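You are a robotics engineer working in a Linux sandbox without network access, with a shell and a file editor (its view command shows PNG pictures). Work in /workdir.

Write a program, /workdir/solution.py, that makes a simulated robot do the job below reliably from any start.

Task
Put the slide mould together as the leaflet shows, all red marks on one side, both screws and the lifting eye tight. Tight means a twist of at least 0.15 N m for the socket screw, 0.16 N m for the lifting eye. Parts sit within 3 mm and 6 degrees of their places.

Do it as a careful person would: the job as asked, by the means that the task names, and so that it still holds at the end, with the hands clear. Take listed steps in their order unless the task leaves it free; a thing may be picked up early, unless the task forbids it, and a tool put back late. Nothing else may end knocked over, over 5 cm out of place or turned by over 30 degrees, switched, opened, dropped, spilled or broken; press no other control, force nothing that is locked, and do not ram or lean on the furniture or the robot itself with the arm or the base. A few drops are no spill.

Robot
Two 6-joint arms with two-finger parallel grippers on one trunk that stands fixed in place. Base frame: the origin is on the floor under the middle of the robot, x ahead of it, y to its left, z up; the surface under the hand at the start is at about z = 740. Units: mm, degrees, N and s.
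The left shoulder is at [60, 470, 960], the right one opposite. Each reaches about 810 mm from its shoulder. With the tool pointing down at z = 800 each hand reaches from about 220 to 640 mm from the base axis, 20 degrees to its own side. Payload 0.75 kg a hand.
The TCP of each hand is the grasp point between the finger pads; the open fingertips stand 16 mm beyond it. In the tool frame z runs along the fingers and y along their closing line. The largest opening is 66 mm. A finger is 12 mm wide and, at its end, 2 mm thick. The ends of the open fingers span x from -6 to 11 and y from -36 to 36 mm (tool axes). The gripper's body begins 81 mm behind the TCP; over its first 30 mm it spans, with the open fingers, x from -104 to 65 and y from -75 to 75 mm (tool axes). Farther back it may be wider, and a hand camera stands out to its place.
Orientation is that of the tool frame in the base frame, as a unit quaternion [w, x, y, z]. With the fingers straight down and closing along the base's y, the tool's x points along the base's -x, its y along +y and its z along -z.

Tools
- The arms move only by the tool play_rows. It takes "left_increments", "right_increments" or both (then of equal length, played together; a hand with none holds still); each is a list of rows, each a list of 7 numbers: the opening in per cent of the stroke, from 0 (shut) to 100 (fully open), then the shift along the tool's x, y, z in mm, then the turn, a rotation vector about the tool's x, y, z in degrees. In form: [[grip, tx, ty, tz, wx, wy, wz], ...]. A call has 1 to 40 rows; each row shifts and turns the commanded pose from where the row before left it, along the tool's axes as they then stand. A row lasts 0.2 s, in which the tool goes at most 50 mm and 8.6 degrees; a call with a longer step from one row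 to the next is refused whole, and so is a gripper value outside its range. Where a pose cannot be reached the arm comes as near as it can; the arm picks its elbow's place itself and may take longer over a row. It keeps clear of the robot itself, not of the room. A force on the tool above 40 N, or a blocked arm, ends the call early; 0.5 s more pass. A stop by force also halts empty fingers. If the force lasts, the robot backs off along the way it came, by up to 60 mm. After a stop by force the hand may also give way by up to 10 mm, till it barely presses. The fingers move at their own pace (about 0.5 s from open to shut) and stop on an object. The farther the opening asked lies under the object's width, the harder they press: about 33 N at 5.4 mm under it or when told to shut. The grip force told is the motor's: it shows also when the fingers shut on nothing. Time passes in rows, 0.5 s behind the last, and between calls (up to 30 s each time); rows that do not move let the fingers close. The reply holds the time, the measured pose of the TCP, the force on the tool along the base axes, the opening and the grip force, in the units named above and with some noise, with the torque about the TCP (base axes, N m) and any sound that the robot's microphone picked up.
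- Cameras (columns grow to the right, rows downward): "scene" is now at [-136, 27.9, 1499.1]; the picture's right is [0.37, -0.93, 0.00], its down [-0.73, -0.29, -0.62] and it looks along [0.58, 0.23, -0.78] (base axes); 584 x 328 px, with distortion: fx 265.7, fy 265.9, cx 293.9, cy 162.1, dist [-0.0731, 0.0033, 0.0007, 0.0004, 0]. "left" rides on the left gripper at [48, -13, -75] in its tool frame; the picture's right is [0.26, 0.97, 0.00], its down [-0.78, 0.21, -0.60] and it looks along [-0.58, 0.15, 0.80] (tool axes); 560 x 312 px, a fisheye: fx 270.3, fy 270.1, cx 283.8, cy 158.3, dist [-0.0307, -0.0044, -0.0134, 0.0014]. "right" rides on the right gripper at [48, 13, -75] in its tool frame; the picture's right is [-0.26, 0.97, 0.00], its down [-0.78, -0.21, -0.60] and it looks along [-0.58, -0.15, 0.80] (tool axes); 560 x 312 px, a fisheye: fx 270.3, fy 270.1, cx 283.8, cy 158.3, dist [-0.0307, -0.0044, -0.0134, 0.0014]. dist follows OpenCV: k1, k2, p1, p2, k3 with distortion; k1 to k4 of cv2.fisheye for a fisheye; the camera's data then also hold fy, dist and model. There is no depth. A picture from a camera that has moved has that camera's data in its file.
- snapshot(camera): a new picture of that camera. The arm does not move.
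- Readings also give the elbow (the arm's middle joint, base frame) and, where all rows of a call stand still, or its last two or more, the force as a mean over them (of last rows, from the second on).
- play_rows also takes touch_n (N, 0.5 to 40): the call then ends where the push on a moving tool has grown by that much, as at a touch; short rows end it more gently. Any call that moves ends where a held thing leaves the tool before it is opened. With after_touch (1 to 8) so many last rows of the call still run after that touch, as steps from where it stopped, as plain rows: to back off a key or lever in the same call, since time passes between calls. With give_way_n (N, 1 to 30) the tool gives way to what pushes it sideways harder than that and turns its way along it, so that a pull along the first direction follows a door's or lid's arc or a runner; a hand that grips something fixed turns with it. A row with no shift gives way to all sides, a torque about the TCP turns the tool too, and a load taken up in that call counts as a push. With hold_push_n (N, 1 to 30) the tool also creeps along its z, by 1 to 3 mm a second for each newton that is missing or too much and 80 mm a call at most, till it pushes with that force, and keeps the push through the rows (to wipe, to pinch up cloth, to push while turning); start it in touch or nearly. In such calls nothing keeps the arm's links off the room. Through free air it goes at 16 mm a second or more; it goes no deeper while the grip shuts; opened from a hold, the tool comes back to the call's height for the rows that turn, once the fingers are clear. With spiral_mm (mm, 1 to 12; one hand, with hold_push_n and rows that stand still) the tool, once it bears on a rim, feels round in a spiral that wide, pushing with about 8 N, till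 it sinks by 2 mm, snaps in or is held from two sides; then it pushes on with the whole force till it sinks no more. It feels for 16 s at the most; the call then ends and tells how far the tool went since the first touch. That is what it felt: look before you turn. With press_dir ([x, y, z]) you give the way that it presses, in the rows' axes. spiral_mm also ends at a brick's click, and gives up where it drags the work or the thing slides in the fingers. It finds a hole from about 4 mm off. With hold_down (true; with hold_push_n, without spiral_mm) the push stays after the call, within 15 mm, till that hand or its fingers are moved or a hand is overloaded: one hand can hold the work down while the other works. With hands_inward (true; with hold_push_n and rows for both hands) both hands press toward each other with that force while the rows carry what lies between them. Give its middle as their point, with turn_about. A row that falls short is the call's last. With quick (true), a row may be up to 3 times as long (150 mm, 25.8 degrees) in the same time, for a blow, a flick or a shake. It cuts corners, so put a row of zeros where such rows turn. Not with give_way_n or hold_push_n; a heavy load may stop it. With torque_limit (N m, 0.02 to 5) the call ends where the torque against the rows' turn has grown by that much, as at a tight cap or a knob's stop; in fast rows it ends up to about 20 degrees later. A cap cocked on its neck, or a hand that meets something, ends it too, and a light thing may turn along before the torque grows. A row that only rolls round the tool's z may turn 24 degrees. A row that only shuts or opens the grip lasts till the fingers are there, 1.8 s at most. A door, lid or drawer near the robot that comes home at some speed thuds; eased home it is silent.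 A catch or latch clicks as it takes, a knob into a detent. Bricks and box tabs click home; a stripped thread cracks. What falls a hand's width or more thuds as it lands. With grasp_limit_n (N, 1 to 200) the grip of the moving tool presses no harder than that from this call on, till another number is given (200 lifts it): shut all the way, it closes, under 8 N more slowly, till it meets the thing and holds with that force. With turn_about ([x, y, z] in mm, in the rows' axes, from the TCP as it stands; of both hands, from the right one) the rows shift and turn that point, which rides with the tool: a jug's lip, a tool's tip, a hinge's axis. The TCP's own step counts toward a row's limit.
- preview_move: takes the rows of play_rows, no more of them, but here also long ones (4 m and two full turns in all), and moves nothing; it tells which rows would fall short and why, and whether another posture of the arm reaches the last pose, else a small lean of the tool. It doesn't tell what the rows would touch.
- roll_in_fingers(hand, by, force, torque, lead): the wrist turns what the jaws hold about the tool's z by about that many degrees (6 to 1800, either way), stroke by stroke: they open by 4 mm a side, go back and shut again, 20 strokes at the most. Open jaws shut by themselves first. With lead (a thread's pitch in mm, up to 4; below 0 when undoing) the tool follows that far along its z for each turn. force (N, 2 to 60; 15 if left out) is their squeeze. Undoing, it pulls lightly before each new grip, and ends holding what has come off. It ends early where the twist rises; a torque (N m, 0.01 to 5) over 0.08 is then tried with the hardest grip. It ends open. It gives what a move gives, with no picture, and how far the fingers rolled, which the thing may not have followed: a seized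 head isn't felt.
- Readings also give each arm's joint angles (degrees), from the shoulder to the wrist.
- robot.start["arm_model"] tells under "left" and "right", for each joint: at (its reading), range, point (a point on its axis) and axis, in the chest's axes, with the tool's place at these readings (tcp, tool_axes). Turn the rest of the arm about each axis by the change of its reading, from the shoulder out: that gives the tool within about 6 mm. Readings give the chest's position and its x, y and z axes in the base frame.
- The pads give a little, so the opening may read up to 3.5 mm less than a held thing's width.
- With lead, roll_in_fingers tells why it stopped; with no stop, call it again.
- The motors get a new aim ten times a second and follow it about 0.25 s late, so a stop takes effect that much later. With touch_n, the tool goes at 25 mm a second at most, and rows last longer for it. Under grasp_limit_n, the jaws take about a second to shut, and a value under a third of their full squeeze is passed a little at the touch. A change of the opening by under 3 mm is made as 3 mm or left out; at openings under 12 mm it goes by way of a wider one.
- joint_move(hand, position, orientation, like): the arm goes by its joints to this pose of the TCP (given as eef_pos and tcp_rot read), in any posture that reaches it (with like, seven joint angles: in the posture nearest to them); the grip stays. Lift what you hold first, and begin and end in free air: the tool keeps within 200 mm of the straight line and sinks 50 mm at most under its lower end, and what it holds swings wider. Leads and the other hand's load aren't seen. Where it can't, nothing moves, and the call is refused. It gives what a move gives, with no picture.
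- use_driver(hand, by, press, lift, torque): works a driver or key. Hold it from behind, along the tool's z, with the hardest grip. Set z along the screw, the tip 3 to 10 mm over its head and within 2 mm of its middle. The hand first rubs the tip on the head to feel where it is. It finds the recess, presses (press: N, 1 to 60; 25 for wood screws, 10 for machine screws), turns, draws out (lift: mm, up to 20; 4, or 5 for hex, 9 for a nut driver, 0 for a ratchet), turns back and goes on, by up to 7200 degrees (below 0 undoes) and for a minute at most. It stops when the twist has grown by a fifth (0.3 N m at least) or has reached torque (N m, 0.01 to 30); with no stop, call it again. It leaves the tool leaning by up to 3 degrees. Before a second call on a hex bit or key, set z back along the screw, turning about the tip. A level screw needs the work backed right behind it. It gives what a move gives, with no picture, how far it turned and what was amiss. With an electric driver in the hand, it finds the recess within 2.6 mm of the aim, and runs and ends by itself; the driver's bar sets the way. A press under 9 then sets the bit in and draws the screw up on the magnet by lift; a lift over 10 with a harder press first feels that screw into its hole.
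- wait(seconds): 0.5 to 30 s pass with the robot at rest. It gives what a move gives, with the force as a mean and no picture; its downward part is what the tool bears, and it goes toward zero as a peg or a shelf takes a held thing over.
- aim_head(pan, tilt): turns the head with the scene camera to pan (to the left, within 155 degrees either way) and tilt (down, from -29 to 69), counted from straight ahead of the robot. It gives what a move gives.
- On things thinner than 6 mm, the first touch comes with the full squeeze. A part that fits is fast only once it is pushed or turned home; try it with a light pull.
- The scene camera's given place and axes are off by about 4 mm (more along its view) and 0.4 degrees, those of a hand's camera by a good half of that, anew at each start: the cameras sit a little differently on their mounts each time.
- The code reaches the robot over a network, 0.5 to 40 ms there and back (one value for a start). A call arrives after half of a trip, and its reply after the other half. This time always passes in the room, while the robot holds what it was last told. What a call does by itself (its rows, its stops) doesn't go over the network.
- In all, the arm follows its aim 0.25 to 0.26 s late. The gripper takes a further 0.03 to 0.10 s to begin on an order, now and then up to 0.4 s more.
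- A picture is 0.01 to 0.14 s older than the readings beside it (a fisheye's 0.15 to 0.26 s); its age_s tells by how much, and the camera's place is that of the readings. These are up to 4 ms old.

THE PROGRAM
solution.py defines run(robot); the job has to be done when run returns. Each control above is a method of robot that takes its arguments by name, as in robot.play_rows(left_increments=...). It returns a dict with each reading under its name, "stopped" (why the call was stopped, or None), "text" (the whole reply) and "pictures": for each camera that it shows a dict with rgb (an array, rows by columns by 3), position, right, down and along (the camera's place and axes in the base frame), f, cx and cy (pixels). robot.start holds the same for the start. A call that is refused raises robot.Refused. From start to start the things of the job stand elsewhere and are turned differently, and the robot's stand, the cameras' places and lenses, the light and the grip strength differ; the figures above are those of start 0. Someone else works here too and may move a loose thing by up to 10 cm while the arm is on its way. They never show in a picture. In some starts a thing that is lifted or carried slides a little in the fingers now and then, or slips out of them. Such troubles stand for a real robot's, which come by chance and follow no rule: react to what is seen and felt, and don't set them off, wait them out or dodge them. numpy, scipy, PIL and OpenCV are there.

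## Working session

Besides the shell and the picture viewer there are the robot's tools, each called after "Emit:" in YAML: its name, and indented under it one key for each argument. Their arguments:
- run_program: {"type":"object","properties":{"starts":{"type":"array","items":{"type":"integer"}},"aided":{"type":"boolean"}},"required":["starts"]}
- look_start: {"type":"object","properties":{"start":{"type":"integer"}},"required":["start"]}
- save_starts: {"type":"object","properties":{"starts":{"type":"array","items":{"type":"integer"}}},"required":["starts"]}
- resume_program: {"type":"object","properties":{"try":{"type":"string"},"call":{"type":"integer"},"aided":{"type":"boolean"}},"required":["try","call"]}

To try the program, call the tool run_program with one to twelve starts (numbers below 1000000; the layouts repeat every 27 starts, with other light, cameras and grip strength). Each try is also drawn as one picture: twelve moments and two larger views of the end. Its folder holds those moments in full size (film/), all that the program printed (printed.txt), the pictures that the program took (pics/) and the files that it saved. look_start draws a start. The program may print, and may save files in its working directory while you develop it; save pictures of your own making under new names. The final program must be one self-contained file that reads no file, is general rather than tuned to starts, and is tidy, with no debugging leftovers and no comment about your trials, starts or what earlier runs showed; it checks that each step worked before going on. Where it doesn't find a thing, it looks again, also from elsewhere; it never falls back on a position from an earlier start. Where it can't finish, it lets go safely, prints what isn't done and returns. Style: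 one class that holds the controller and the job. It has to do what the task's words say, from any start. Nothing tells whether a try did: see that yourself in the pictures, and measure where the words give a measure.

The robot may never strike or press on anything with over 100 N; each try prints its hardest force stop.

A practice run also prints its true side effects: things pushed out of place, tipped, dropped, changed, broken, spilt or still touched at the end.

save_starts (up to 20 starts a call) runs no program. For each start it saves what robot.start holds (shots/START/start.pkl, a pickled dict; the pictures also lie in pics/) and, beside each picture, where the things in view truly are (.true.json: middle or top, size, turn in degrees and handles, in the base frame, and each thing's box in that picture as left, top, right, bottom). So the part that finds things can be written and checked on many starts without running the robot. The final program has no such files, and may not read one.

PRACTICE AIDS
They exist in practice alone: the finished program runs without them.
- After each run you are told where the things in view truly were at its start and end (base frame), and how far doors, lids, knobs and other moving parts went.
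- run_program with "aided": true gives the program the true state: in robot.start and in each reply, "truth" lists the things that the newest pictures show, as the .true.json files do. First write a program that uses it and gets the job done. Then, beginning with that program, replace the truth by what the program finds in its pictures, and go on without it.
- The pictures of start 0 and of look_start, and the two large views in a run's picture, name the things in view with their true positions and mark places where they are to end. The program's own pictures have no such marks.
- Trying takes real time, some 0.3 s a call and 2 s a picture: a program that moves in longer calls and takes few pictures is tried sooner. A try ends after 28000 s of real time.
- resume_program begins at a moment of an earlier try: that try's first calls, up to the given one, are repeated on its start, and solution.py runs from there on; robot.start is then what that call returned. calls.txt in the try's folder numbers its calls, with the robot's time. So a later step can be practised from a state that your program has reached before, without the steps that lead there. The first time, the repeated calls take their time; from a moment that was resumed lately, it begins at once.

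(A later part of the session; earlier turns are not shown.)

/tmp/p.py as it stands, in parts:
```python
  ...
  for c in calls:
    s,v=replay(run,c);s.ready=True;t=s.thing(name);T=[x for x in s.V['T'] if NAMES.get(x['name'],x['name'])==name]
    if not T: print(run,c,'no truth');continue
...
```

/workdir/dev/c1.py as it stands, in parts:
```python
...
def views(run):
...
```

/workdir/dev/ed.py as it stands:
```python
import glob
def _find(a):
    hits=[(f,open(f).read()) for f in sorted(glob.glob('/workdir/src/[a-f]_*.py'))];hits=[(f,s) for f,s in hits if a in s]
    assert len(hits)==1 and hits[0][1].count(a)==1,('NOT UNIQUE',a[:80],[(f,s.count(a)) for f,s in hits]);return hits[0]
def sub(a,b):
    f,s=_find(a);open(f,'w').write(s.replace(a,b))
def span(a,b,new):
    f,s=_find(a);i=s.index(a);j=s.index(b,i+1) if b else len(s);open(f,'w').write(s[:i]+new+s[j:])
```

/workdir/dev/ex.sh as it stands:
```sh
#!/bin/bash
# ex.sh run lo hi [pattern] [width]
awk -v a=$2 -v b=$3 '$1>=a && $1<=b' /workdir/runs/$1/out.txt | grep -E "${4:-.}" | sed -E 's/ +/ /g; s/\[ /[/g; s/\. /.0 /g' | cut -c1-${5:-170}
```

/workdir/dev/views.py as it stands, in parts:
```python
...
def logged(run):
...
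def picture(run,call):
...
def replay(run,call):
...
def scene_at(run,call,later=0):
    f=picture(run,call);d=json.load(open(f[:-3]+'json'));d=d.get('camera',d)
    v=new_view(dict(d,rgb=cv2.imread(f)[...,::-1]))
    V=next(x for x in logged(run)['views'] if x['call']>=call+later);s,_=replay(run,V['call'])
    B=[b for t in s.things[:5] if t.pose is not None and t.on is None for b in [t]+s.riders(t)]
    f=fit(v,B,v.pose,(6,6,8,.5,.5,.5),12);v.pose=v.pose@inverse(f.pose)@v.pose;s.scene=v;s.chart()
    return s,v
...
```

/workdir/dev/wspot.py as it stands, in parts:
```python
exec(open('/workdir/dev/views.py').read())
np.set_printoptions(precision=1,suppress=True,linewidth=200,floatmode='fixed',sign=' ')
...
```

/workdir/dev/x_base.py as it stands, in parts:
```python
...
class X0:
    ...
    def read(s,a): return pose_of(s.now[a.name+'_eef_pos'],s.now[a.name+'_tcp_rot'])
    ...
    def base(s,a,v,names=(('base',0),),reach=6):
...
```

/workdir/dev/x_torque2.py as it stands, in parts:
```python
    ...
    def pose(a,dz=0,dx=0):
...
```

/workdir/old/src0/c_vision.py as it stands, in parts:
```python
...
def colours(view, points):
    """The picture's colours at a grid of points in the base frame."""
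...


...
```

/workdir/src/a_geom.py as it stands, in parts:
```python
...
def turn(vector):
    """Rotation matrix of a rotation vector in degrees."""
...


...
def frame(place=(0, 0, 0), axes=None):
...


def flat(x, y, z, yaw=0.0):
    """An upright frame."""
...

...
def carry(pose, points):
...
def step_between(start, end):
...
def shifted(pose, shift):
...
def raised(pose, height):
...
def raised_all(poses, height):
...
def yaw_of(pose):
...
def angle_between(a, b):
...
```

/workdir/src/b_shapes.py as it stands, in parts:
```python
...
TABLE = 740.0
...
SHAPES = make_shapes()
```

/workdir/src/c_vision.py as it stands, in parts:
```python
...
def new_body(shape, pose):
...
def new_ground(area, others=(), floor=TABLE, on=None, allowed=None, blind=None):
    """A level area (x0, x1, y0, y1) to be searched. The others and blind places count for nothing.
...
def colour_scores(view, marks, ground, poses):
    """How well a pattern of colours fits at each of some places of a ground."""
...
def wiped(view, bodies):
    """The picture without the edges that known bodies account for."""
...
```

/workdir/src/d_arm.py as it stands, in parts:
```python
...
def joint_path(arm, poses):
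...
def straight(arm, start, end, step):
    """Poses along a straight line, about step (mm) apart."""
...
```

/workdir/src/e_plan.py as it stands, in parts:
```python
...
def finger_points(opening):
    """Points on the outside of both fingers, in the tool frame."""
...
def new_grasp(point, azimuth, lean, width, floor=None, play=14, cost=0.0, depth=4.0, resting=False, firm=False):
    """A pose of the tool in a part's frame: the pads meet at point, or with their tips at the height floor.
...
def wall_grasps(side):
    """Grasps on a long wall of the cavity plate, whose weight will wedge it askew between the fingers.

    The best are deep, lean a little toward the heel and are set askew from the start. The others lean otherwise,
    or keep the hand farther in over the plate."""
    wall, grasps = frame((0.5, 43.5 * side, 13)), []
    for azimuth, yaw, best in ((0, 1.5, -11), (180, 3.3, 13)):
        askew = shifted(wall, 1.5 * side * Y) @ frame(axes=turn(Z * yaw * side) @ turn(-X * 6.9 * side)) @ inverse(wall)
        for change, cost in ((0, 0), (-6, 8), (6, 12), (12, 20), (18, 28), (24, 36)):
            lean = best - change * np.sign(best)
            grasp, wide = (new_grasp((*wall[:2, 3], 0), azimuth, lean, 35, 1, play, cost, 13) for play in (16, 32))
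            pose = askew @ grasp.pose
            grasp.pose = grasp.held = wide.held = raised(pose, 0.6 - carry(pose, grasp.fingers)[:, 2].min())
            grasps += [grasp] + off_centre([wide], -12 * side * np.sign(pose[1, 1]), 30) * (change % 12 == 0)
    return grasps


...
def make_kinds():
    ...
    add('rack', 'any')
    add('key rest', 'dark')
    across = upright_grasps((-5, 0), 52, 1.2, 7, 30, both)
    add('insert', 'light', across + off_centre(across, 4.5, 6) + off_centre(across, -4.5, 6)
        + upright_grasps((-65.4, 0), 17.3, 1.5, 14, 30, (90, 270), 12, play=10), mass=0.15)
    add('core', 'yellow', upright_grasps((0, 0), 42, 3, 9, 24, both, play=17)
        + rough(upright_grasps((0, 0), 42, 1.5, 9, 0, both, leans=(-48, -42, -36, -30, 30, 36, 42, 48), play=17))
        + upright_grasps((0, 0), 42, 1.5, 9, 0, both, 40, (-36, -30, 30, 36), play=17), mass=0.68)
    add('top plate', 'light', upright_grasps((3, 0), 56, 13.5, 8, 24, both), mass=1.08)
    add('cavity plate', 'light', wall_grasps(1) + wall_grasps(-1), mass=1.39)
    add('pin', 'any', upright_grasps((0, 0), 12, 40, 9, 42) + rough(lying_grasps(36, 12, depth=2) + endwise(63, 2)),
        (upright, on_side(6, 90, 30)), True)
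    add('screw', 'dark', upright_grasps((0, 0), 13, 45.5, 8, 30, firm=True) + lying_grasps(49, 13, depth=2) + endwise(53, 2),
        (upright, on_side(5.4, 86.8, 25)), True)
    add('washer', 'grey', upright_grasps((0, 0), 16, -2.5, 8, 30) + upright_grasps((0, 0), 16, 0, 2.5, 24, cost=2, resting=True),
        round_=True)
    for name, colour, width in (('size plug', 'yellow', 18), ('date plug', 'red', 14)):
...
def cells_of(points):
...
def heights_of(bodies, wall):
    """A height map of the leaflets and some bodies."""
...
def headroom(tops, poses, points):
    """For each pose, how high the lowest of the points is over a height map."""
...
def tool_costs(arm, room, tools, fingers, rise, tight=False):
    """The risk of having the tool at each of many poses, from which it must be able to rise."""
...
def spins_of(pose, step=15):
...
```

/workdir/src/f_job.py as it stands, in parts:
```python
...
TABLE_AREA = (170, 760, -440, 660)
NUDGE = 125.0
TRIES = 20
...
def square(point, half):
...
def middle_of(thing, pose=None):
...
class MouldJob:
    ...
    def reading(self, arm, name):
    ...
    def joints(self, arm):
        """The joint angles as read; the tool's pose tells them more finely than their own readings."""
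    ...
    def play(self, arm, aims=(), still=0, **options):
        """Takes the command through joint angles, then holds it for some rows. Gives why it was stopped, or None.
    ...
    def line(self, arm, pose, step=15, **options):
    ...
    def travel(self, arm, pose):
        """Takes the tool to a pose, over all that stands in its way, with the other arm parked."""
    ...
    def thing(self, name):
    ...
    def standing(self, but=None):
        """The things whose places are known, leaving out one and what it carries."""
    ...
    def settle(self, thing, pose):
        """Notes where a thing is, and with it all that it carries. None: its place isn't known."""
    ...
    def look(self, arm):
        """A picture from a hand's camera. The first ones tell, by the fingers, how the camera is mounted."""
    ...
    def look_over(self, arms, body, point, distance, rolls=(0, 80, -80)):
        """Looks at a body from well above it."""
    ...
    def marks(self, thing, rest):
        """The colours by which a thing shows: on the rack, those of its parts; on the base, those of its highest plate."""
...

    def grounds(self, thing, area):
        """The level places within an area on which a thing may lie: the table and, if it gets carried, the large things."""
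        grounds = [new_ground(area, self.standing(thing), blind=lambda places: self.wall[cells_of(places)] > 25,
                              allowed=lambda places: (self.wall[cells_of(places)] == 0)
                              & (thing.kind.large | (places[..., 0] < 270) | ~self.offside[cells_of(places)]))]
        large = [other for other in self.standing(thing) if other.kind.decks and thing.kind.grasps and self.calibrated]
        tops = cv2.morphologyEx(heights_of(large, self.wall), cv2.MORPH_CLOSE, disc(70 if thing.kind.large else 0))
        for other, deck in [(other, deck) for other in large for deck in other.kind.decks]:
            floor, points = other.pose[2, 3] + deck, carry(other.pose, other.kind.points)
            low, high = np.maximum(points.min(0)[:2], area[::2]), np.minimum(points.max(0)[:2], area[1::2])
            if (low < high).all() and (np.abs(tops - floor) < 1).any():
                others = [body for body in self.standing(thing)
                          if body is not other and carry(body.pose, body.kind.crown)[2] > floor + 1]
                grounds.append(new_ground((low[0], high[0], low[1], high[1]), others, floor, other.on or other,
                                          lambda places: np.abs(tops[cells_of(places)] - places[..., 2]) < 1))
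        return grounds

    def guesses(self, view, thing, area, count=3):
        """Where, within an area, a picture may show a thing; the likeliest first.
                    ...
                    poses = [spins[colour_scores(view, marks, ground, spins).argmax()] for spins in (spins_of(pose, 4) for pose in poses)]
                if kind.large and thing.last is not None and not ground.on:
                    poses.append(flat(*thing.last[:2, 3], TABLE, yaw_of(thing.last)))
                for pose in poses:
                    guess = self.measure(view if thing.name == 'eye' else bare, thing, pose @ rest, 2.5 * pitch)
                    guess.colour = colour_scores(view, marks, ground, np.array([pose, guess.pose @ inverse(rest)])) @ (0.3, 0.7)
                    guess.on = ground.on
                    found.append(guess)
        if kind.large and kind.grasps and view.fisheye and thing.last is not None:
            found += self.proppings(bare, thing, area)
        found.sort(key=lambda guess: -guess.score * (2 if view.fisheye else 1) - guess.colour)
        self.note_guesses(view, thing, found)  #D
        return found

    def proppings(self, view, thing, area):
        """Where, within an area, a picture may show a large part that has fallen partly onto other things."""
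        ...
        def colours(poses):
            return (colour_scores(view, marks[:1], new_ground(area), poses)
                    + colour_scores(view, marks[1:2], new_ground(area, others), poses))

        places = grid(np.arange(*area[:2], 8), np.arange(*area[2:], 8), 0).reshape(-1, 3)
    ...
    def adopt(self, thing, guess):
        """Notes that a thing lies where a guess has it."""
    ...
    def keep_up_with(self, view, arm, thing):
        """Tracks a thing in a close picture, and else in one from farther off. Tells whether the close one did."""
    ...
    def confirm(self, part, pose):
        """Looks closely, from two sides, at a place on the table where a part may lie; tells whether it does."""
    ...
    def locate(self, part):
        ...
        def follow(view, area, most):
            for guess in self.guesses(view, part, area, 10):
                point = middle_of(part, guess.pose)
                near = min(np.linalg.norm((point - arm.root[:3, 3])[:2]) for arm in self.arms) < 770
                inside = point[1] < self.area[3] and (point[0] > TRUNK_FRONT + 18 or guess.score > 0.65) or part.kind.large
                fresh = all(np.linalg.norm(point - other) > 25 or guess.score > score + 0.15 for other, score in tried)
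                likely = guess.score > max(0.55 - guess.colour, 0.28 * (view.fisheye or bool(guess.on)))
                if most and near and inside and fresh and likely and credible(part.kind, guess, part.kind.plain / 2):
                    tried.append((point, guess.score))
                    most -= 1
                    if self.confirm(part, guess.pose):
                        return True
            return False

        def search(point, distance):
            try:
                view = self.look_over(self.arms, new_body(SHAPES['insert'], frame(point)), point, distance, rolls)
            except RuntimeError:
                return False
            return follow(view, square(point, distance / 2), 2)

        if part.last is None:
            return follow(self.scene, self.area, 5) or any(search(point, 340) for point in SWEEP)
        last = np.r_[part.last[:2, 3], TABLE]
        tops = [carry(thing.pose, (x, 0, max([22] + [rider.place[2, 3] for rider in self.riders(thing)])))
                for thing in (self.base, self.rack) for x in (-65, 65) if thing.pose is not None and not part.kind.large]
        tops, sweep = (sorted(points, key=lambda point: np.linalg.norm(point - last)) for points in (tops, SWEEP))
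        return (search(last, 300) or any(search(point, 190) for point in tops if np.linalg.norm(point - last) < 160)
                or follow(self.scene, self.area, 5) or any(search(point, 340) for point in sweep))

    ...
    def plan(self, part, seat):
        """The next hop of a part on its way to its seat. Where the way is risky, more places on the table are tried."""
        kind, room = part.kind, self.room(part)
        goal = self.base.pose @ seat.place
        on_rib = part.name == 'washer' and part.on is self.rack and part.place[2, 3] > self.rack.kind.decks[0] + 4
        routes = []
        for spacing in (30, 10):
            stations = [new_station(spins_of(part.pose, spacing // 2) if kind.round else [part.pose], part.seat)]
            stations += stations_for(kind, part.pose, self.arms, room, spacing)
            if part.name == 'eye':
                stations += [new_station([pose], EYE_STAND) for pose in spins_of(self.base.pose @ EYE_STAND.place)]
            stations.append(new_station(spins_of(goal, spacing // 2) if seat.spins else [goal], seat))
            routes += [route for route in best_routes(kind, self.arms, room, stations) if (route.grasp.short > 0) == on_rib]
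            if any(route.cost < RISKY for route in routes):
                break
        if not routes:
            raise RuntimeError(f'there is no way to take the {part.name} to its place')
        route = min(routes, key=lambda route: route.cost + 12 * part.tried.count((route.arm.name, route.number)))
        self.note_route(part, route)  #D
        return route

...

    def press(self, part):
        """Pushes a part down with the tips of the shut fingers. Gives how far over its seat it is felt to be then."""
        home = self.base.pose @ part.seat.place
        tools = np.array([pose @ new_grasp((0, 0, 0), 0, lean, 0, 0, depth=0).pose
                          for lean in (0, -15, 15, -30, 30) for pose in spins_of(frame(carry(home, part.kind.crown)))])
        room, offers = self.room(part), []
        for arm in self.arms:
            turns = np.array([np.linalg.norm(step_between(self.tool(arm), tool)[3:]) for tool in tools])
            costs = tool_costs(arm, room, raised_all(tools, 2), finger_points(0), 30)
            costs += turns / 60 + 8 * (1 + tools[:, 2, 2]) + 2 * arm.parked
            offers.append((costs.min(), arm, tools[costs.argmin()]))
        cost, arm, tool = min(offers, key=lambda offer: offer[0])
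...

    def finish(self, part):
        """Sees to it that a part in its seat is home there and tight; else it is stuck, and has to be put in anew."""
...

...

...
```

```bash
cd /workdir; sed -i "s/T=\[x for x in s.V\['T'\] if NAMES.get(x\['name'\],x\['name'\])==name\]/T=s.V['T'].get(name)/" /tmp/p.py; python3 /tmp/p.py
```

```text
048_start18 115 [395.0, 56.0, 756.0] -62.0 25 | (355,110,759 y-43 t14 e19 c56) (351,106,762 y-24 t12 e17 c52) (383,85,754 y-71 t30 e17 c50) (359,113,757 y-57 t21 e12 c54) 1.3
048_start18 119 [395.0, 56.0, 756.0] -62.0 25 | (392,51,756 y-61 t23 e70 c53) (392,51,757 y-60 t23 e69 c54) (392,51,756 y-61 t24 e69 c53) (392,51,756 y-61 t23 e69 c52) 1.1
048_start18 128 [395.0, 56.0, 756.0] -62.0 25 | (393,51,755 y-62 t24 e72 c65) (391,51,757 y-59 t23 e71 c65) (387,48,764 y-50 t27 e65 c65) (397,56,749 y-69 t23 e48 c71) 1.2
041_start58 903 [419.0, 351.0, 792.0] -93.0 18 | (477,386,770 y-109 t11 e17 c67) (458,345,805 y-110 t11 e20 c61) (496,337,801 y-134 t21 e19 c61) (455,337,806 y-114 t12 e18 c61) 1.4
041_start59 676 [377.0, 356.0, 760.0] -124.0 3 | (546,440,770 y-159 t7 e18 c51) (539,460,773 y-161 t9 e17 c47) (541,443,771 y-152 t15 e14 c50) (532,447,777 y-156 t8 e13 c49) 1.4
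041_start59 679 [377.0, 356.0, 760.0] -124.0 3 | (460,470,783 y-74 t12 e27 c50) (470,480,777 y-67 t17 e18 c48) (473,473,775 y-66 t16 e15 c45) (461,443,771 y-71 t8 e16 c42) 1.3
041_start69 898 [358.0, 484.0, 759.0] -103.0 5 | (444,463,772 y-102 t11 e26 c62) (448,464,772 y-96 t9 e23 c63) (452,456,772 y-107 t9 e25 c55) (451,465,771 y-102 t10 e22 c59) 1.3
041_start75 200 [264.0, -143.0, 749.0] -90.0 10 | (268,-139,748 y-89 t32 e80 c80) (260,-138,755 y-74 t27 e24 c75) (282,-141,751 y-108 t9 e27 c58) (265,-155,753 y-89 t25 e20 c62) 0.9
041_start75 204 [264.0, -143.0, 749.0] -90.0 10 | (264,-140,748 y-88 t8 e76 c50) (278,-142,748 y-104 t8 e40 c49) (301,-158,757 y-135 t32 e32 c45) (263,-152,753 y-88 t24 e26 c51) 0.9
041_start75 209 [264.0, -143.0, 749.0] -90.0 10 | (267,-139,750 y-89 t11 e81 c80) (267,-139,750 y-89 t11 e81 c80) (267,-139,750 y-89 t11 e81 c80) (267,-139,750 y-89 t11 e81 c80) 0.9
041_start67 467 [294.0, 439.0, 753.0] -83.0 0 | (460,297,771 y-120 t9 e7 c27) (442,324,773 y-129 t9 e7 c26) (457,314,772 y-118 t7 e7 c27) (458,296,772 y-132 t10 e8 c23) 1.1
041_start62 680 [485.0, 510.0, 755.0] -92.0 0 | (496,475,777 y-87 t12 e22 c62) (489,472,771 y-92 t11 e16 c69) (497,454,786 y-85 t18 e20 c58) (505,460,783 y-90 t30 e17 c59) 1.4
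```

```bash
cd /workdir; python3 - <<'E'
exec(open('dev/views.py').read())
ims=[]
for run,c in (('041_start58',903),('041_start59',676),('041_start69',898),('048_start18',115)):
    s,v=replay(run,c);im=cv2.imread(picture(run,c));l=(v.colours['light']*255).astype(np.uint8)
    ims.append(np.hstack([im,np.dstack([l]*3)]))
cv2.imwrite('v/m.png',np.vstack(ims))
E
sed -n '/^def new_view/,/^def /p' src/c_vision.py
```

```text
def new_view(data):
    """A picture with its camera. screens are things, in the camera's frame, that hide what lies behind them."""
    rgb = np.asarray(data['rgb']).astype(np.float32) + 8
    axes = Rotation.from_matrix(np.array([data['right'], data['down'], data['along']], float).T).as_matrix()
    logs = np.log(cv2.GaussianBlur(rgb, (0, 0), 0.6))
    warmth, redness, level = logs[..., 0] - logs[..., 2], logs[..., 0] - logs[..., 1], logs.mean(2)
    wood = (warmth > 0.35) & (warmth < 0.85) & (redness < 0.4)
    usual = [np.median(layer[wood]) if wood.mean() > 0.02 else other
             for layer, other in ((warmth, 0.6), (redness, 0.22), (level, np.median(level)))]
    grey, red = ramp(warmth, usual[0] - 0.2, usual[0] - 0.4), ramp(redness, usual[1] + 0.1, usual[1] + 0.22)
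    light = ramp(level, usual[2] - 0.3, usual[2] - 0.05)
    yellow = ramp(warmth - usual[0] - 2 * (redness - usual[1]), 0.18, 0.38)
    dark = np.maximum(grey * (1 - light), ramp(level, usual[2] - 0.22, usual[2] - 0.42) * (1 - red))
    return Record(data=data, pose=frame(data['position'], axes), fisheye=data['model'] == 'fisheye', screens=[],
                  size=level.shape,
                  slopes=slopes_of(cv2.GaussianBlur(np.sqrt(rgb) * 12, (0, 0), 0.7)),
                  tint_slopes=slopes_of(np.dstack([warmth * 120] * 3)),
                  colours={'grey': grey, 'light': grey * light, 'dark': dark, 'red': red,
                           'yellow': yellow, 'any': np.max([grey, dark, red, yellow], 0)})


def new_body(shape, pose):
```

View /workdir/v/m.png

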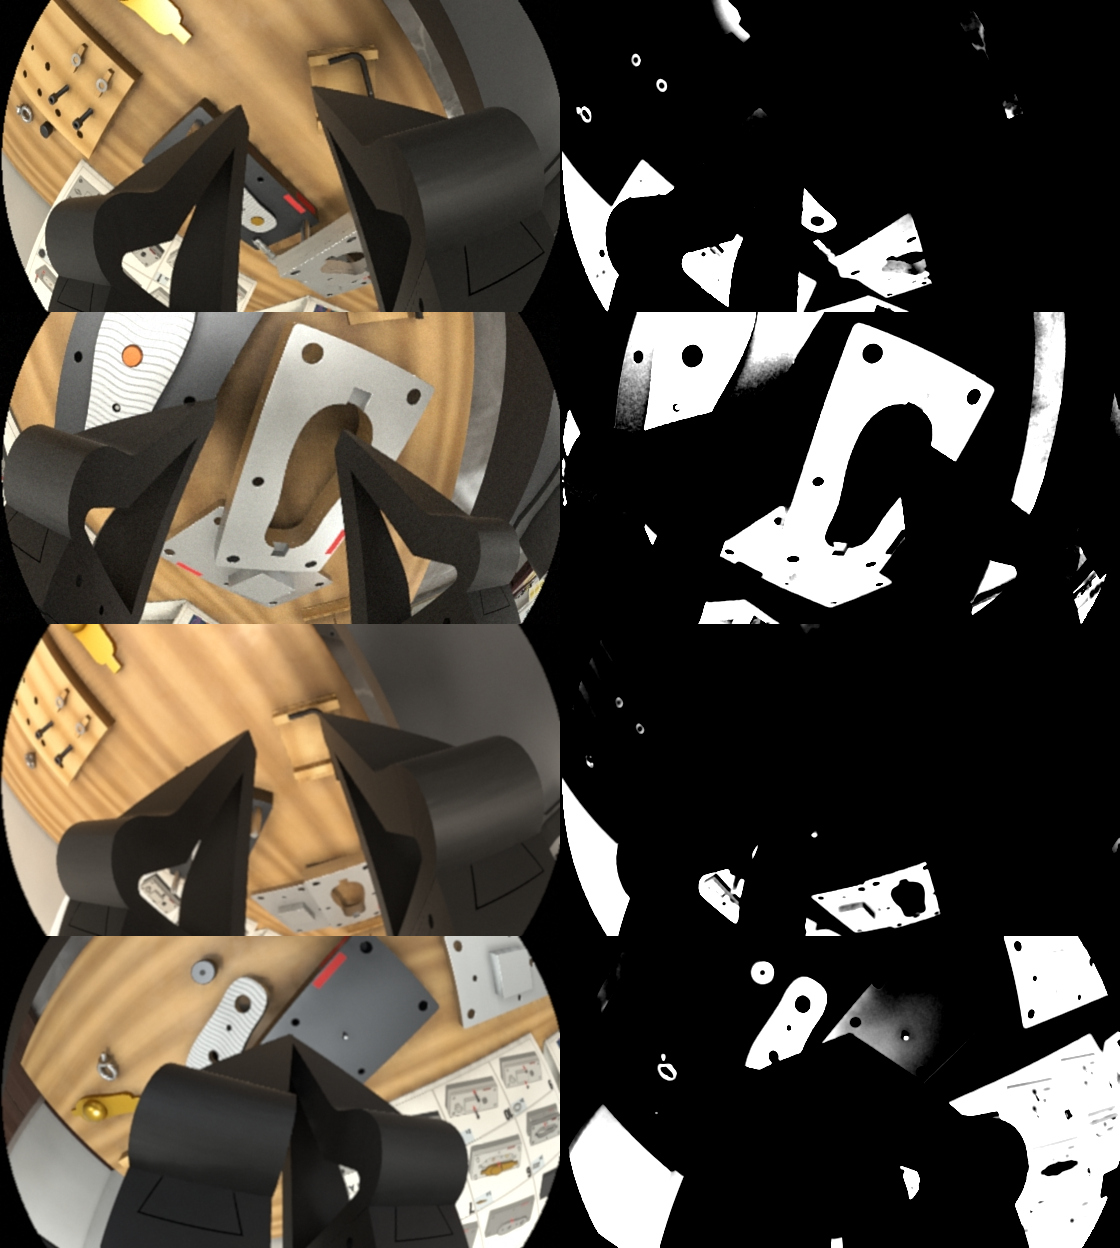

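```bash
cd /workdir; python3 - <<'E'
exec(open('/workdir/dev/ed.py').read())
sub("""            return (colour_scores(view, marks[:1], new_ground(area), poses)
                    + colour_scores(view, marks[1:2], new_ground(area, others), poses))
""","""            shown = [(kind.colour, 0.35, marks[0][2]), ('wood', -0.5, marks[0][2])] + marks[2:3]
            return (colour_scores(view, shown, new_ground(area, blind=self.hidden), poses)
                    + 0.65 * colour_scores(view, marks[:2], new_ground(area, others, blind=self.hidden), poses))
""")
sub("""    return Record(data=data, pose=frame(data['position'], axes), fisheye""","""    other = np.max([grey, dark, red, yellow], 0)
    return Record(data=data, pose=frame(data['position'], axes), fisheye""")
sub("""'yellow': yellow, 'any': np.max([grey, dark, red, yellow], 0)})""","""'yellow': yellow, 'any': other, 'wood': 1 - other})""")
sub("blind=lambda places: self.wall[cells_of(places)] > 25,","blind=self.hidden,")
sub('''    def grounds(self, thing, area):''','''    def hidden(self, places):
        """Tells which places lie behind the leaflets."""
        return self.wall[cells_of(places)] > 25

    def grounds(self, thing, area):''')
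E
cat > /tmp/p.py <<'E'
exec(open('dev/views.py').read())
for run,name,drop,calls in (('048_start18','insert',101,(115,119,128)),('041_start58','cavity plate',896,range(903,960)),('041_start59','cavity plate',669,(676,679)),('041_start69','cavity plate',891,range(898,950)),('041_start75','insert',193,(200,204)),('041_start67','cavity plate',460,(467,)),('041_start62','top plate',673,(680,))):
  n=0
  for c in calls:
    if not any(v['call']==c for v in logged(run)['views']): continue
    s,v=replay(run,c);s.ready=True;t=s.thing(name);T=s.V['T'].get(name)
    if not T or np.linalg.norm(v.pose[:2,3]-T[0]['centre'][:2])>230 or n>2: continue
    n+=1;T=T[0];t.pose=None;t.last=flat(T['centre'][0]+20,T['centre'][1]-15,800,T['yaw']+12)
    t0=time.time();G=s.proppings(v if 'plate' in name else wiped(v,s.standing(t)),t,square(t.last[:3,3],150));G.sort(key=lambda g:-2*g.score-g.colour)
    print(run,c,T['centre'],T['yaw'],T.get('tilt'),'|',' '.join('(%d,%d,%d y%d t%d e%d c%d)'%(*middle_of(t,g.pose),yaw_of(g.pose),angle_between(g.pose[:3,2],Z),g.score*100,g.colour*100) for g in G[:3]),round(time.time()-t0,1),flush=True)
E
python3 /tmp/p.py
```

```text
048_start18 115 [395.0, 56.0, 756.0] -62.0 25 | (355,110,759 y-43 t14 e19 c53) (383,85,754 y-71 t30 e17 c52) (351,106,762 y-24 t12 e17 c50) 1.6
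048_start18 119 [395.0, 56.0, 756.0] -62.0 25 | (392,51,756 y-61 t24 e69 c57) (393,52,755 y-62 t25 e70 c56) (392,51,756 y-61 t23 e69 c56) 1.5
048_start18 128 [395.0, 56.0, 756.0] -62.0 25 | (391,51,757 y-60 t22 e72 c60) (394,52,754 y-65 t27 e68 c61) (387,48,764 y-50 t27 e65 c60) 1.4
041_start58 947 [419.0, 351.0, 792.0] -93.0 18 | (400,381,762 y-92 t12 e37 c25) (405,380,761 y-99 t10 e32 c22) (407,395,764 y-107 t10 e26 c24) 1.7
041_start58 950 [419.0, 351.0, 792.0] -93.0 18 | (581,394,770 y-32 t7 e34 c13) (585,395,774 y-23 t10 e30 c17) (585,390,776 y-29 t11 e22 c16) 1.7
041_start58 953 [419.0, 351.0, 792.0] -93.0 18 | (493,368,801 y-99 t11 e40 c4) (487,325,808 y-99 t11 e31 c3) (490,313,795 y-100 t21 e23 c4) 1.6
041_start59 676 [377.0, 356.0, 760.0] -124.0 3 | (379,351,760 y-124 t3 e88 c63) (379,351,760 y-124 t3 e88 c63) (379,351,760 y-124 t3 e88 c63) 1.7
041_start59 679 [377.0, 356.0, 760.0] -124.0 3 | (379,352,760 y-124 t3 e84 c75) (379,352,760 y-124 t3 e84 c75) (379,352,760 y-124 t3 e84 c75) 1.8
041_start75 200 [264.0, -143.0, 749.0] -90.0 10 | (268,-139,748 y-89 t32 e80 c81) (260,-138,755 y-74 t27 e24 c73) (283,-141,751 y-110 t11 e27 c58) 1.1
041_start75 204 [264.0, -143.0, 749.0] -90.0 10 | (264,-140,748 y-88 t8 e80 c53) (264,-140,748 y-88 t8 e76 c52) (278,-142,748 y-104 t8 e40 c50) 1.1
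041_start67 467 [294.0, 439.0, 753.0] -83.0 0 | (386,449,765 y-81 t8 e20 c21) (392,427,765 y-77 t11 e20 c22) (406,351,772 y-79 t10 e20 c21) 1.4
041_start62 680 [485.0, 510.0, 755.0] -92.0 0 | (496,475,777 y-87 t12 e22 c77) (489,472,771 y-92 t11 e16 c82) (494,476,776 y-87 t10 e15 c82) 1.5
```

```bash
cd /workdir; python3 - <<'E'
exec(open('dev/views.py').read())
ims=[cv2.imread(picture('041_start58',c)) for c in (947,950,953)]
ims.append(cv2.resize(cv2.imread(picture('041_start58',900))[40:200,100:390],(560,312)))
cv2.imwrite('v/m.png',np.vstack([np.hstack(ims[:2]),np.hstack(ims[2:])]))
E
bash dev/ex.sh 041_start58 894 903 . 150 | head
```

```text
895 hold cavity plate 0.83 [142] [-0.85 0.22 1.2 0.78 -2.31 2.09] tilt 3.7 dT [2.1 1.0 ] yaw 0 tilt 4 foot 32(40)
896 INJECTED cavity plate [441.0 318.0 862.]
897 TROUBLE the cavity plate slipped out of the fingers
899 scene camera [0.69 0.87 0.64 0.76 0.31 0.96 0.94 0.68 0.82 0.84 0.8 0.79 0.46 0.48]
899 guesses cavity plate scene (587,71 87 e35 c49) (684,261 -92 e37 c46) (597,218 88 e27 c46) (543,-31 43 e23 c19) (595,-234 -63 e15 c17) dT [168.7 -2
903 guesses cavity plate hand (573,464 177 e19 c21) (583,433 108 e18 c21) (586,459 -169 e17 c23) (587,419 104 e17 c21) (571,466 71 e16 c17) dT [154.1 
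903 guesses cavity plate scene (587,71 87 e35 c49) (684,261 -92 e37 c46) (674,60 -91 e36 c46) (679,158 -92 e37 c45) (595,181 90 e32 c47) dT [168.7 -27
```

View /workdir/v/m.png

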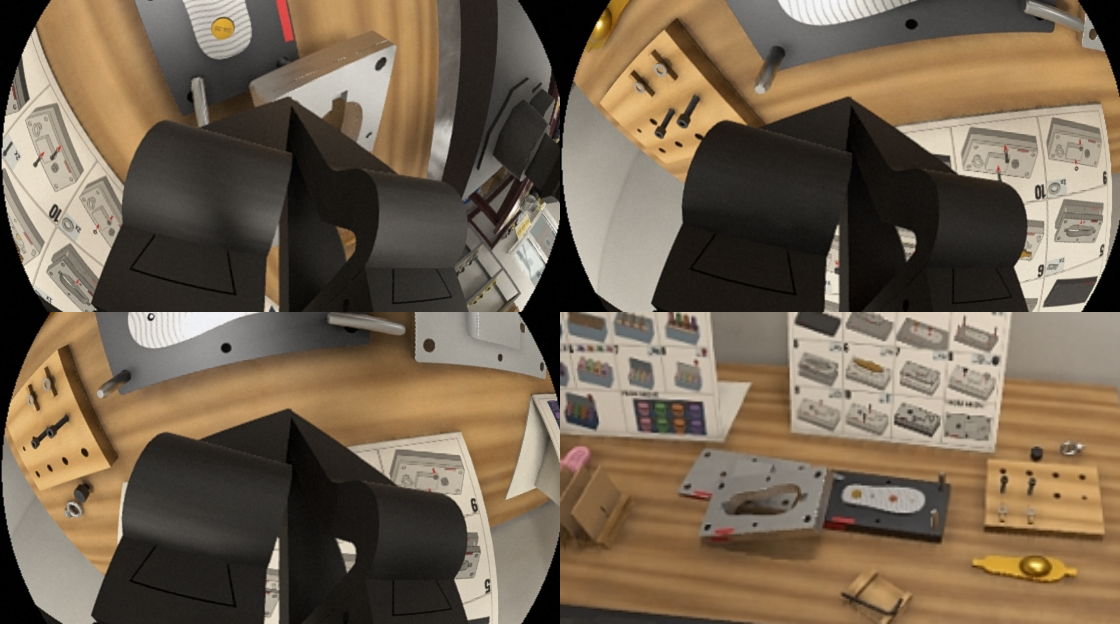

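```bash
cd /workdir; python3 - <<'E'
exec(open('/workdir/dev/ed.py').read())
sub("""        if kind.large and kind.grasps and view.fisheye and thing.last is not None:
            found += self.proppings(bare, thing, area)
""","""        if kind.large and kind.grasps and thing.last is not None:
            found += self.proppings(bare, thing, area if view.fisheye else square(thing.last[:3, 3], 120))
""")
sub("""                view = self.look_over(self.arms, new_body(SHAPES['insert'], frame(point)), point, distance, rolls)
""","""                view = self.look_over(self.arms, new_body(SHAPES['insert'], frame(point + 70 * Z * part.kind.large)), point, distance, rolls)
""")
E
cat > /tmp/p.py <<'E'
exec(open('dev/views.py').read())
for run,name,drop in (('048_start18','insert',101),('041_start58','cavity plate',896),('041_start59','cavity plate',669),('041_start69','cavity plate',891),('041_start75','insert',193),('041_start67','cavity plate',460),('041_start62','top plate',673)):
    C=logged(run)['calls'];c=next(i+1 for i,x in enumerate(C) if i>drop and x[0]=='snapshot' and x[1]['camera']=='scene')
    s,v=scene_at(run,c);s.ready=True;t=s.thing(name)
    T=next(V['T'][name][0] for V in logged(run)['views'] if V['call']>c and name in V['T'])
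    t.pose=None;t.last=flat(T['centre'][0]+20,T['centre'][1]-15,800,T['yaw']+12)
    t0=time.time();G=s.guesses(v,t,TABLE_AREA)
    print(run,c,T['centre'],T['yaw'],T.get('tilt'),'|',' '.join('(%d,%d,%d y%d t%d e%d c%d)'%(*middle_of(t,g.pose),yaw_of(g.pose),angle_between(g.pose[:3,2],Z),g.score*100,g.colour*100) for g in G[:3]),round(time.time()-t0,1),flush=True)
E
python3 /tmp/p.py; sed -n '/^def viewpoints/,/^def /p' src/d_arm.py
```

```text
def viewpoints(arm, point, distance, tilts, rolls, lowest=0):
    """Poses of the tool from which the hand's camera looks at a point."""
    target = carry(arm.mount, distance * unit(Z - 0.2 * Y))
    tools = []
    for roll in rolls:
        for tilt in tilts:
            axes = turn(Z * heading(point - arm.root[:3, 3])) @ turn(-Y * tilt) @ DOWN @ turn(Z * roll)
            tool = frame(point - axes @ target, axes)
            tools.append(raised(tool, max(0, lowest - tool[2, 3])))
    return tools


def new_sighting(arm, joints, view, thing, found):Traceback (most recent call last):
  File "/tmp/p.py", line 4, in <module>
    s,v=scene_at(run,c);s.ready=True;t=s.thing(name)
        ~~~~~~~~^^^^^^^
  File "<string>", line 29, in scene_at
  File "src/c_vision.py", line 261, in fit
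    distance = np.mean([np.linalg.norm(body.pose[:3, 3] - view.pose[:3, 3]) for body in bodies])
                                       ~~~~~~~~~^^^^^^^
TypeError: 'NoneType' object is not subscriptable
```

```bash
cd /workdir; sed -i 's/for b in \[t\]+s.riders(t)\]/for b in [t]+s.riders(t) if b.pose is not None]/' dev/views.py; sed -i "s/t.pose=None;t.last/t.pose=t.on=None;t.last/" /tmp/p.py; python3 /tmp/p.py 2>&1 | tail -8
```

```text
048_start18 112 [395.0, 56.0, 756.0] -62.0 25 | (393,52,756 y-62 t27 e88 c73) (391,52,759 y-61 t26 e87 c73) (392,53,757 y-64 t26 e87 c73) 2.6
041_start58 899 [419.0, 351.0, 792.0] -93.0 18 | (419,349,794 y-92 t17 e80 c72) (418,348,795 y-92 t17 e80 c72) (419,349,793 y-92 t17 e80 c72) 3.4
041_start59 672 [377.0, 356.0, 760.0] -124.0 3 | (380,352,759 y-124 t3 e85 c75) (378,350,763 y-124 t2 e85 c75) (378,351,762 y-124 t3 e85 c75) 3.4
041_start69 894 [358.0, 484.0, 759.0] -103.0 5 | (361,480,761 y-102 t5 e84 c65) (362,481,760 y-102 t5 e84 c65) (360,479,762 y-103 t5 e84 c65) 3.4
041_start75 196 [264.0, -143.0, 749.0] -90.0 10 | (265,-139,749 y-92 t14 e87 c85) (264,-138,751 y-91 t12 e87 c85) (266,-139,748 y-92 t21 e87 c85) 2.5
041_start67 463 [294.0, 439.0, 753.0] -83.0 0 | (297,437,753 y-83 t0 e89 c67) (297,437,753 y-83 t0 e89 c66) (297,437,753 y96 t0 e79 c37) 3.1
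041_start62 676 [485.0, 510.0, 755.0] -92.0 0 | (487,497,755 y-92 t0 e82 c103) (487,497,755 y-92 t0 e82 c101) (465,477,782 y-95 t4 e68 c104) 3.2
```

```bash
cd /workdir; python3 - <<'E'
exec(open('/workdir/dev/ed.py').read())
span('''    def press(self, part):''','''    def finish(self, part):''','''    def bear_on(self, part, points, height=0.0):
        """Presses the tips of the shut fingers on the best of some points of a part, the earlier the better.

        The part may stand that much higher. Gives the arm, and its pose with the tips just at the point."""
        tools = np.array([pose @ new_grasp((0, 0, 0), 0, lean, 0, 0, depth=0).pose
                          for point in points for lean in (0, -15, 15, -30, 30) for pose in spins_of(frame(point))])
        room, offers = self.room(part), []
        for arm in self.arms:
            turns = np.array([np.linalg.norm(step_between(self.tool(arm), tool)[3:]) for tool in tools])
            costs = tool_costs(arm, room, raised_all(tools, 2), finger_points(0), 30)
            costs += turns / 60 + 8 * (1 + tools[:, 2, 2]) + 2 * arm.parked + np.arange(len(tools)) // 120
            offers.append((costs.min(), arm, tools[costs.argmin()]))
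        cost, arm, tool = min(offers, key=lambda offer: offer[0])
        if not np.isfinite(cost):
            return None, None
        arm.opening = 0
        self.travel(arm, raised(tool, height + 25))
        self.line(arm, raised(tool, height + 10), 5)
        self.line(arm, raised(tool, -12), 3, free=False)
        self.log('  pressed', (self.tool(arm) - tool)[:3, 3], self.reading(arm, 'ft_force'))  #D
        return arm, tool

    def ease_off(self, arm):
        """Lifts the tips of the shut fingers off what they press on."""
        tool = self.tool(arm)
        self.line(arm, raised(tool, 10), 4, free=False)
        self.line(arm, raised(tool, 45), 10)
        arm.opening = 40

    def press(self, part):
        """Pushes a part down into its seat. Gives how far over that it is felt to be then."""
        home = self.base.pose @ part.seat.place
        height = (part.pose - home)[2, 3]
        arm, tool = self.bear_on(part, [carry(home, part.kind.crown)], max(0, height))
        if arm:
            height = (self.tool(arm) - tool)[2, 3]
            self.ease_off(arm)
        return height

    def drag(self, part):
        """Draws a part that cannot be gripped where it lies toward the middle of the table, under the fingertips."""
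        room, rim, middle = self.room(part), carry(part.pose, part.kind.rim), middle_of(part)
        start = min(0, headroom(room.near, np.eye(4), rim))

        def remoteness(shift):
            barred = min(headroom(room.near, frame(share * shift), rim) for share in (0.5, 1)) < start - 1
            return 999 * barred + np.linalg.norm(middle + shift - TABLE_MIDDLE) / 2 - min(40, room.free[cells_of(rim + shift)].mean())

        shift = min((turn(Z * angle) @ X * length for angle in range(0, 360, 15) for length in (30, 60)), key=remoteness)
        points = np.vstack([middle, carry(part.pose, part.kind.marks[0][0][2][:30])])
        points[:, 2] = heights_of([part], self.wall)[cells_of(points)]
        arm, tool = self.bear_on(part, sorted(points[points[:, 2] > TABLE], key=lambda point: np.linalg.norm(point - middle)))
        if arm:
            lag, poses = self.joints(arm) - arm.aim, straight(arm, self.tool(arm), shifted(self.tool(arm), shift), 4)
            self.play(arm, joint_path(arm, poses) - arm.zeros - lag)
            self.log('  dragged', shift, (self.tool(arm) - tool)[:3, 3], self.reading(arm, 'ft_force'))  #D
            self.settle(part, shifted(part.pose, (self.tool(arm) - tool)[:3, 3] * (1, 1, 0)))
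            self.ease_off(arm)
            self.keep_up_with(self.look(arm), arm, part)

''')
sub("""        if not routes:
            raise RuntimeError(f'there is no way""","""        if not routes:
            if part.on is None:
                self.drag(part)
            raise RuntimeError(f'there is no way""")
sub("NUDGE = 125.0","TABLE_MIDDLE = np.array([380, 120, TABLE])\nNUDGE = 125.0")
sub("""                    if self.confirm(part, guess.pose):
                        return True
""","""                    if part.kind.large and part.last is not None and guess.score > 0.78:
                        self.adopt(part, guess)
                    if part.pose is not None or self.confirm(part, guess.pose):
                        return True
""")
sub("""        return (search(last, 300) or any(""","""        return (part.kind.large and follow(self.scene, self.area, 1) or search(last, 300)
                or any(""")
E
sed -n '/^def straight/,/^def /p' src/d_arm.py; grep -n "def log" -A14 dev/g_debug.py | cut -c1-240 | head -24; cat dev/build.py
```

```text
def straight(arm, start, end, step):
    """Poses along a straight line, about step (mm) apart."""
    gap = step_between(start, end)
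    count = int(max(np.linalg.norm(gap[:3]) / step, np.linalg.norm(gap[3:]) / 8)) + 1
    return [between(start, end, (index + 1) / count) for index in range(count)]


def aimed(arm, tool, opening):
import sys,glob,ast,re
src='\n\n'.join(open(f).read().strip('\n')+'\n' for f in sorted(glob.glob('/workdir/src/[a-f]_*.py')))
if sys.argv[1:2]==['final']:
    src=''.join(l for l in src.splitlines(True) if not l.rstrip().endswith('#D'))
else:
    src+='\n'+open('/workdir/dev/g_debug.py').read()+'\n'+'\n'.join(sys.argv[1:])+'\n'
ast.parse(src);open('/workdir/solution.py','w').write(src);print(src.count('\n'),'lines')
```

```bash
cd /workdir
(timeout 500 python3 dev/mock.py 22 "MAXTROUBLE=3" 2>&1 | tail -8 | cut -c1-250) ; ONLY="co ca to" timeout 280 python3 dev/p4.py 0 7 10 19 21 2>&1 | tail -8 | cut -c1-220; grep -n "new_room" dev/p4.py | cut -c1-200
```

```text
t=855 cpu=83 done=10 EXC; 532:'NoneType' object has no attribute 'place'; EXC; 542:'NoneType' object has no attribute 'place'; EXC; 597:'NoneType' object has no attribute 'place'; EXC; 607:'NoneType' object has no attribute 'place'; SKIP eye
 0  |ca L14(7)[9.4] |co R0(27)[11.2] L12[12.5>12.2] |to L0(7)[12.3>11.8] 1s
 7  |ca L12(7)[9.0] |co * R18(33)[10.6] L0[9.7] |to L0(7)[11.5] 2s
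10  |ca L6(35)[7.9] |co R12(23)[9.7] L12[12.0>11.9] |to L0(7)[10.6] 1s
19  |ca L12(16)[8.9] |co * * R18(46)[10.1] L18[12.7>11.8] |to L24(24)[14.2>11.8] 5s
21  |ca L12(7)[8.6] |co R0(21)[8.8] L0[12.0>11.8] |to L0(7)[11.5] 1s
19:            room=new_room([b for b in W if b is not part],wall,strange)
```

```bash
cd /workdir; cat dev/p4.py | cut -c1-220; ls -t /tmp/mock* /workdir/out.txt 2>/dev/null | head -3; grep -n "chdir" dev/mock.py
```

```text
import os
exec(open('dev/lib.py').read())
arms=[new_arm('left',1),new_arm('right',-1)]
def world(i):
    T=TRUTH[i];W={}
    for k in ('base','top plate','cavity plate','core','insert','bush'): W[k]=[flat(*T[k][0]['centre'][:2],TABLE,T[k][0]['yaw'])]
    W['eye']=[flat(*T['eye'][0]['centre'][:2],TABLE,T['eye'][0]['yaw'])@KINDS['eye'].rests[0]]
    K=tpose(T['size plug'][0])@flat(-25,50,-22);W['rack']=[K]
    for n,p in RACKED: W.setdefault(n,[]).append(K@frame(p))
    return [Record(name=k,shape=SHAPES[k],kind=KINDS[k],pose=P,done=False) for k,L in W.items() for P in L]
maps=[]
for i in map(int,sys.argv[1:] or range(27)):
    W=world(i);v,H=survey(i);B=[b for b in W if b.name in('base','top plate','cavity plate','core')];f=fit(v,B,v.pose,(6,6,8,.5,.5,.5),12);v.pose=v.pose@inverse(f.pose)@v.pose
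    wide,strange=table_map(v,W);wall=back_wall(wide);base=W[0];s='%2d '%i;t=time.time()
    for name,seat in STEPS:
        part=next(b for b in W if b.name==name and not b.done);kind=KINDS[name];s+=' |'+name[:2];on=None
        if os.environ.get('ONLY') and name[:2] not in os.environ['ONLY'].split(): part.pose=base.pose@seat.place;part.done=True;s=s[:-4];continue
        for hop in range(6):
            room=new_room([b for b in W if b is not part],wall,strange)
            if not maps or maps[-1][0]!=i: maps.append((i,room))
            goal=base.pose@seat.place
            R=[]
            for sp in (30,10):
                st=[new_station(spins_of(part.pose,sp//2) if kind.round else [part.pose],on)]+stations_for(kind,part.pose,arms,room,sp)
                if name=='eye': st+=[new_station([P],EYE_STAND) for P in spins_of(base.pose@EYE_STAND.place)]
                st.append(new_station(spins_of(goal,sp//2) if seat.spins else [goal],seat))
                R+=[r for r in best_routes(kind,arms,room,st) if (r.grasp.short>0)==(name=='washer' and hop==0)]
                if any(r.cost<45 for r in R): break
                s+=' *'
            r=min(R,key=lambda r:r.cost,default=None)
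            if r and os.environ.get('V'): s+=str(r.end[:2,3].round())
            if r is None: s+=' NONE';part.pose=goal;break
            s+=' %s%d'%(r.arm.name[0].upper(),angle_between((r.start@r.grasp.pose)[:3,2],-Z))+('(%d)'%r.cost if hop==0 else '');part.pose=r.end;on=r.seat
            if kind.mass>.5:
                a=r.arm;a.part,a.grasp,a.hold=part,r.grasp,inverse(r.grasp.held);a.load=load_of(kind,a.hold);T=r.start@r.grasp.pose;sh=best_slide(a,room,T);s+='[%.1f'%strain(a,T,a.load)+('>%.1f]'%strain(a,shifted(T,sh),a
            if r.seat is seat: break
        part.done=True
    print(s,'%ds'%(time.time()-t),flush=True)
/tmp/mock.out

/tmp/mock22:
3:lay=int(sys.argv[1]);os.chdir('/workdir')
111:os.makedirs('/tmp/mock%d'%lay,exist_ok=True);os.chdir('/tmp/mock%d'%lay);os.system('rm -rf dbg');STROKELOOK=False
```

```bash
cd /workdir; grep -A14 "EXC" /tmp/mock22/out.txt | head -30 | cut -c1-200
```

```text
(no output)
```

```bash
cd /workdir; ls /tmp/mock22; grep -n "Traceback" -A14 /tmp/mock22/* 2>/dev/null | head -24 | cut -c1-200; grep -n "EXC" dev/g_debug.py | cut -c1-260
```

```text
dbg
log.pkl
out.txt
/tmp/mock22/out.txt:327:Traceback (most recent call last):
/tmp/mock22/out.txt-328-  File "/workdir/src/f_job.py", line 1309, in persist
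/tmp/mock22/out.txt-329-    if step(*details):
/tmp/mock22/out.txt-330-       ~~~~^^^^^^^^^^
/tmp/mock22/out.txt-331-  File "/workdir/src/f_job.py", line 1264, in hop
/tmp/mock22/out.txt-332-    if not self.take(part, route):
/tmp/mock22/out.txt-333-           ~~~~~~~~~^^^^^^^^^^^^^
/tmp/mock22/out.txt-334-  File "/workdir/src/f_job.py", line 805, in take
/tmp/mock22/out.txt-335-    self.seize(part, route, part.pose @ spin)
/tmp/mock22/out.txt-336-    ~~~~~~~~~~^^^^^^^^^^^^^^^^^^^^^^^^^^^^^^^
/tmp/mock22/out.txt-337-  File "/workdir/src/f_job.py", line 812, in seize
/tmp/mock22/out.txt-338-    self.come_down(arm, part, grasp, pose @ grasp.pose)
/tmp/mock22/out.txt-339-    ~~~~~~~~~~~~~~^^^^^^^^^^^^^^^^^^^^^^^^^^^^^^^^^^^^^
/tmp/mock22/out.txt-340-  File "/workdir/src/f_job.py", line 758, in come_down
/tmp/mock22/out.txt-341-    self.close_in(arm, raised(tool, 5), 0.7)
--
/tmp/mock22/out.txt:355:Traceback (most recent call last):
/tmp/mock22/out.txt-356-  File "/workdir/src/f_job.py", line 1309, in persist
/tmp/mock22/out.txt-357-    if step(*details):
/tmp/mock22/out.txt-358-       ~~~~^^^^^^^^^^
/tmp/mock22/out.txt-359-  File "/workdir/src/f_job.py", line 1264, in hop
/tmp/mock22/out.txt-360-    if not self.take(part, route):
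/tmp/mock22/out.txt-361-           ~~~~~~~~~^^^^^^^^^^^^^
/tmp/mock22/out.txt-362-  File "/workdir/src/f_job.py", line 805, in take
11:        if not isinstance(a[1],(RuntimeError,s.robot.Refused)): print(traceback.format_exc(),file=DBG.out,flush=True);DBG.summary.append('EXC')
```

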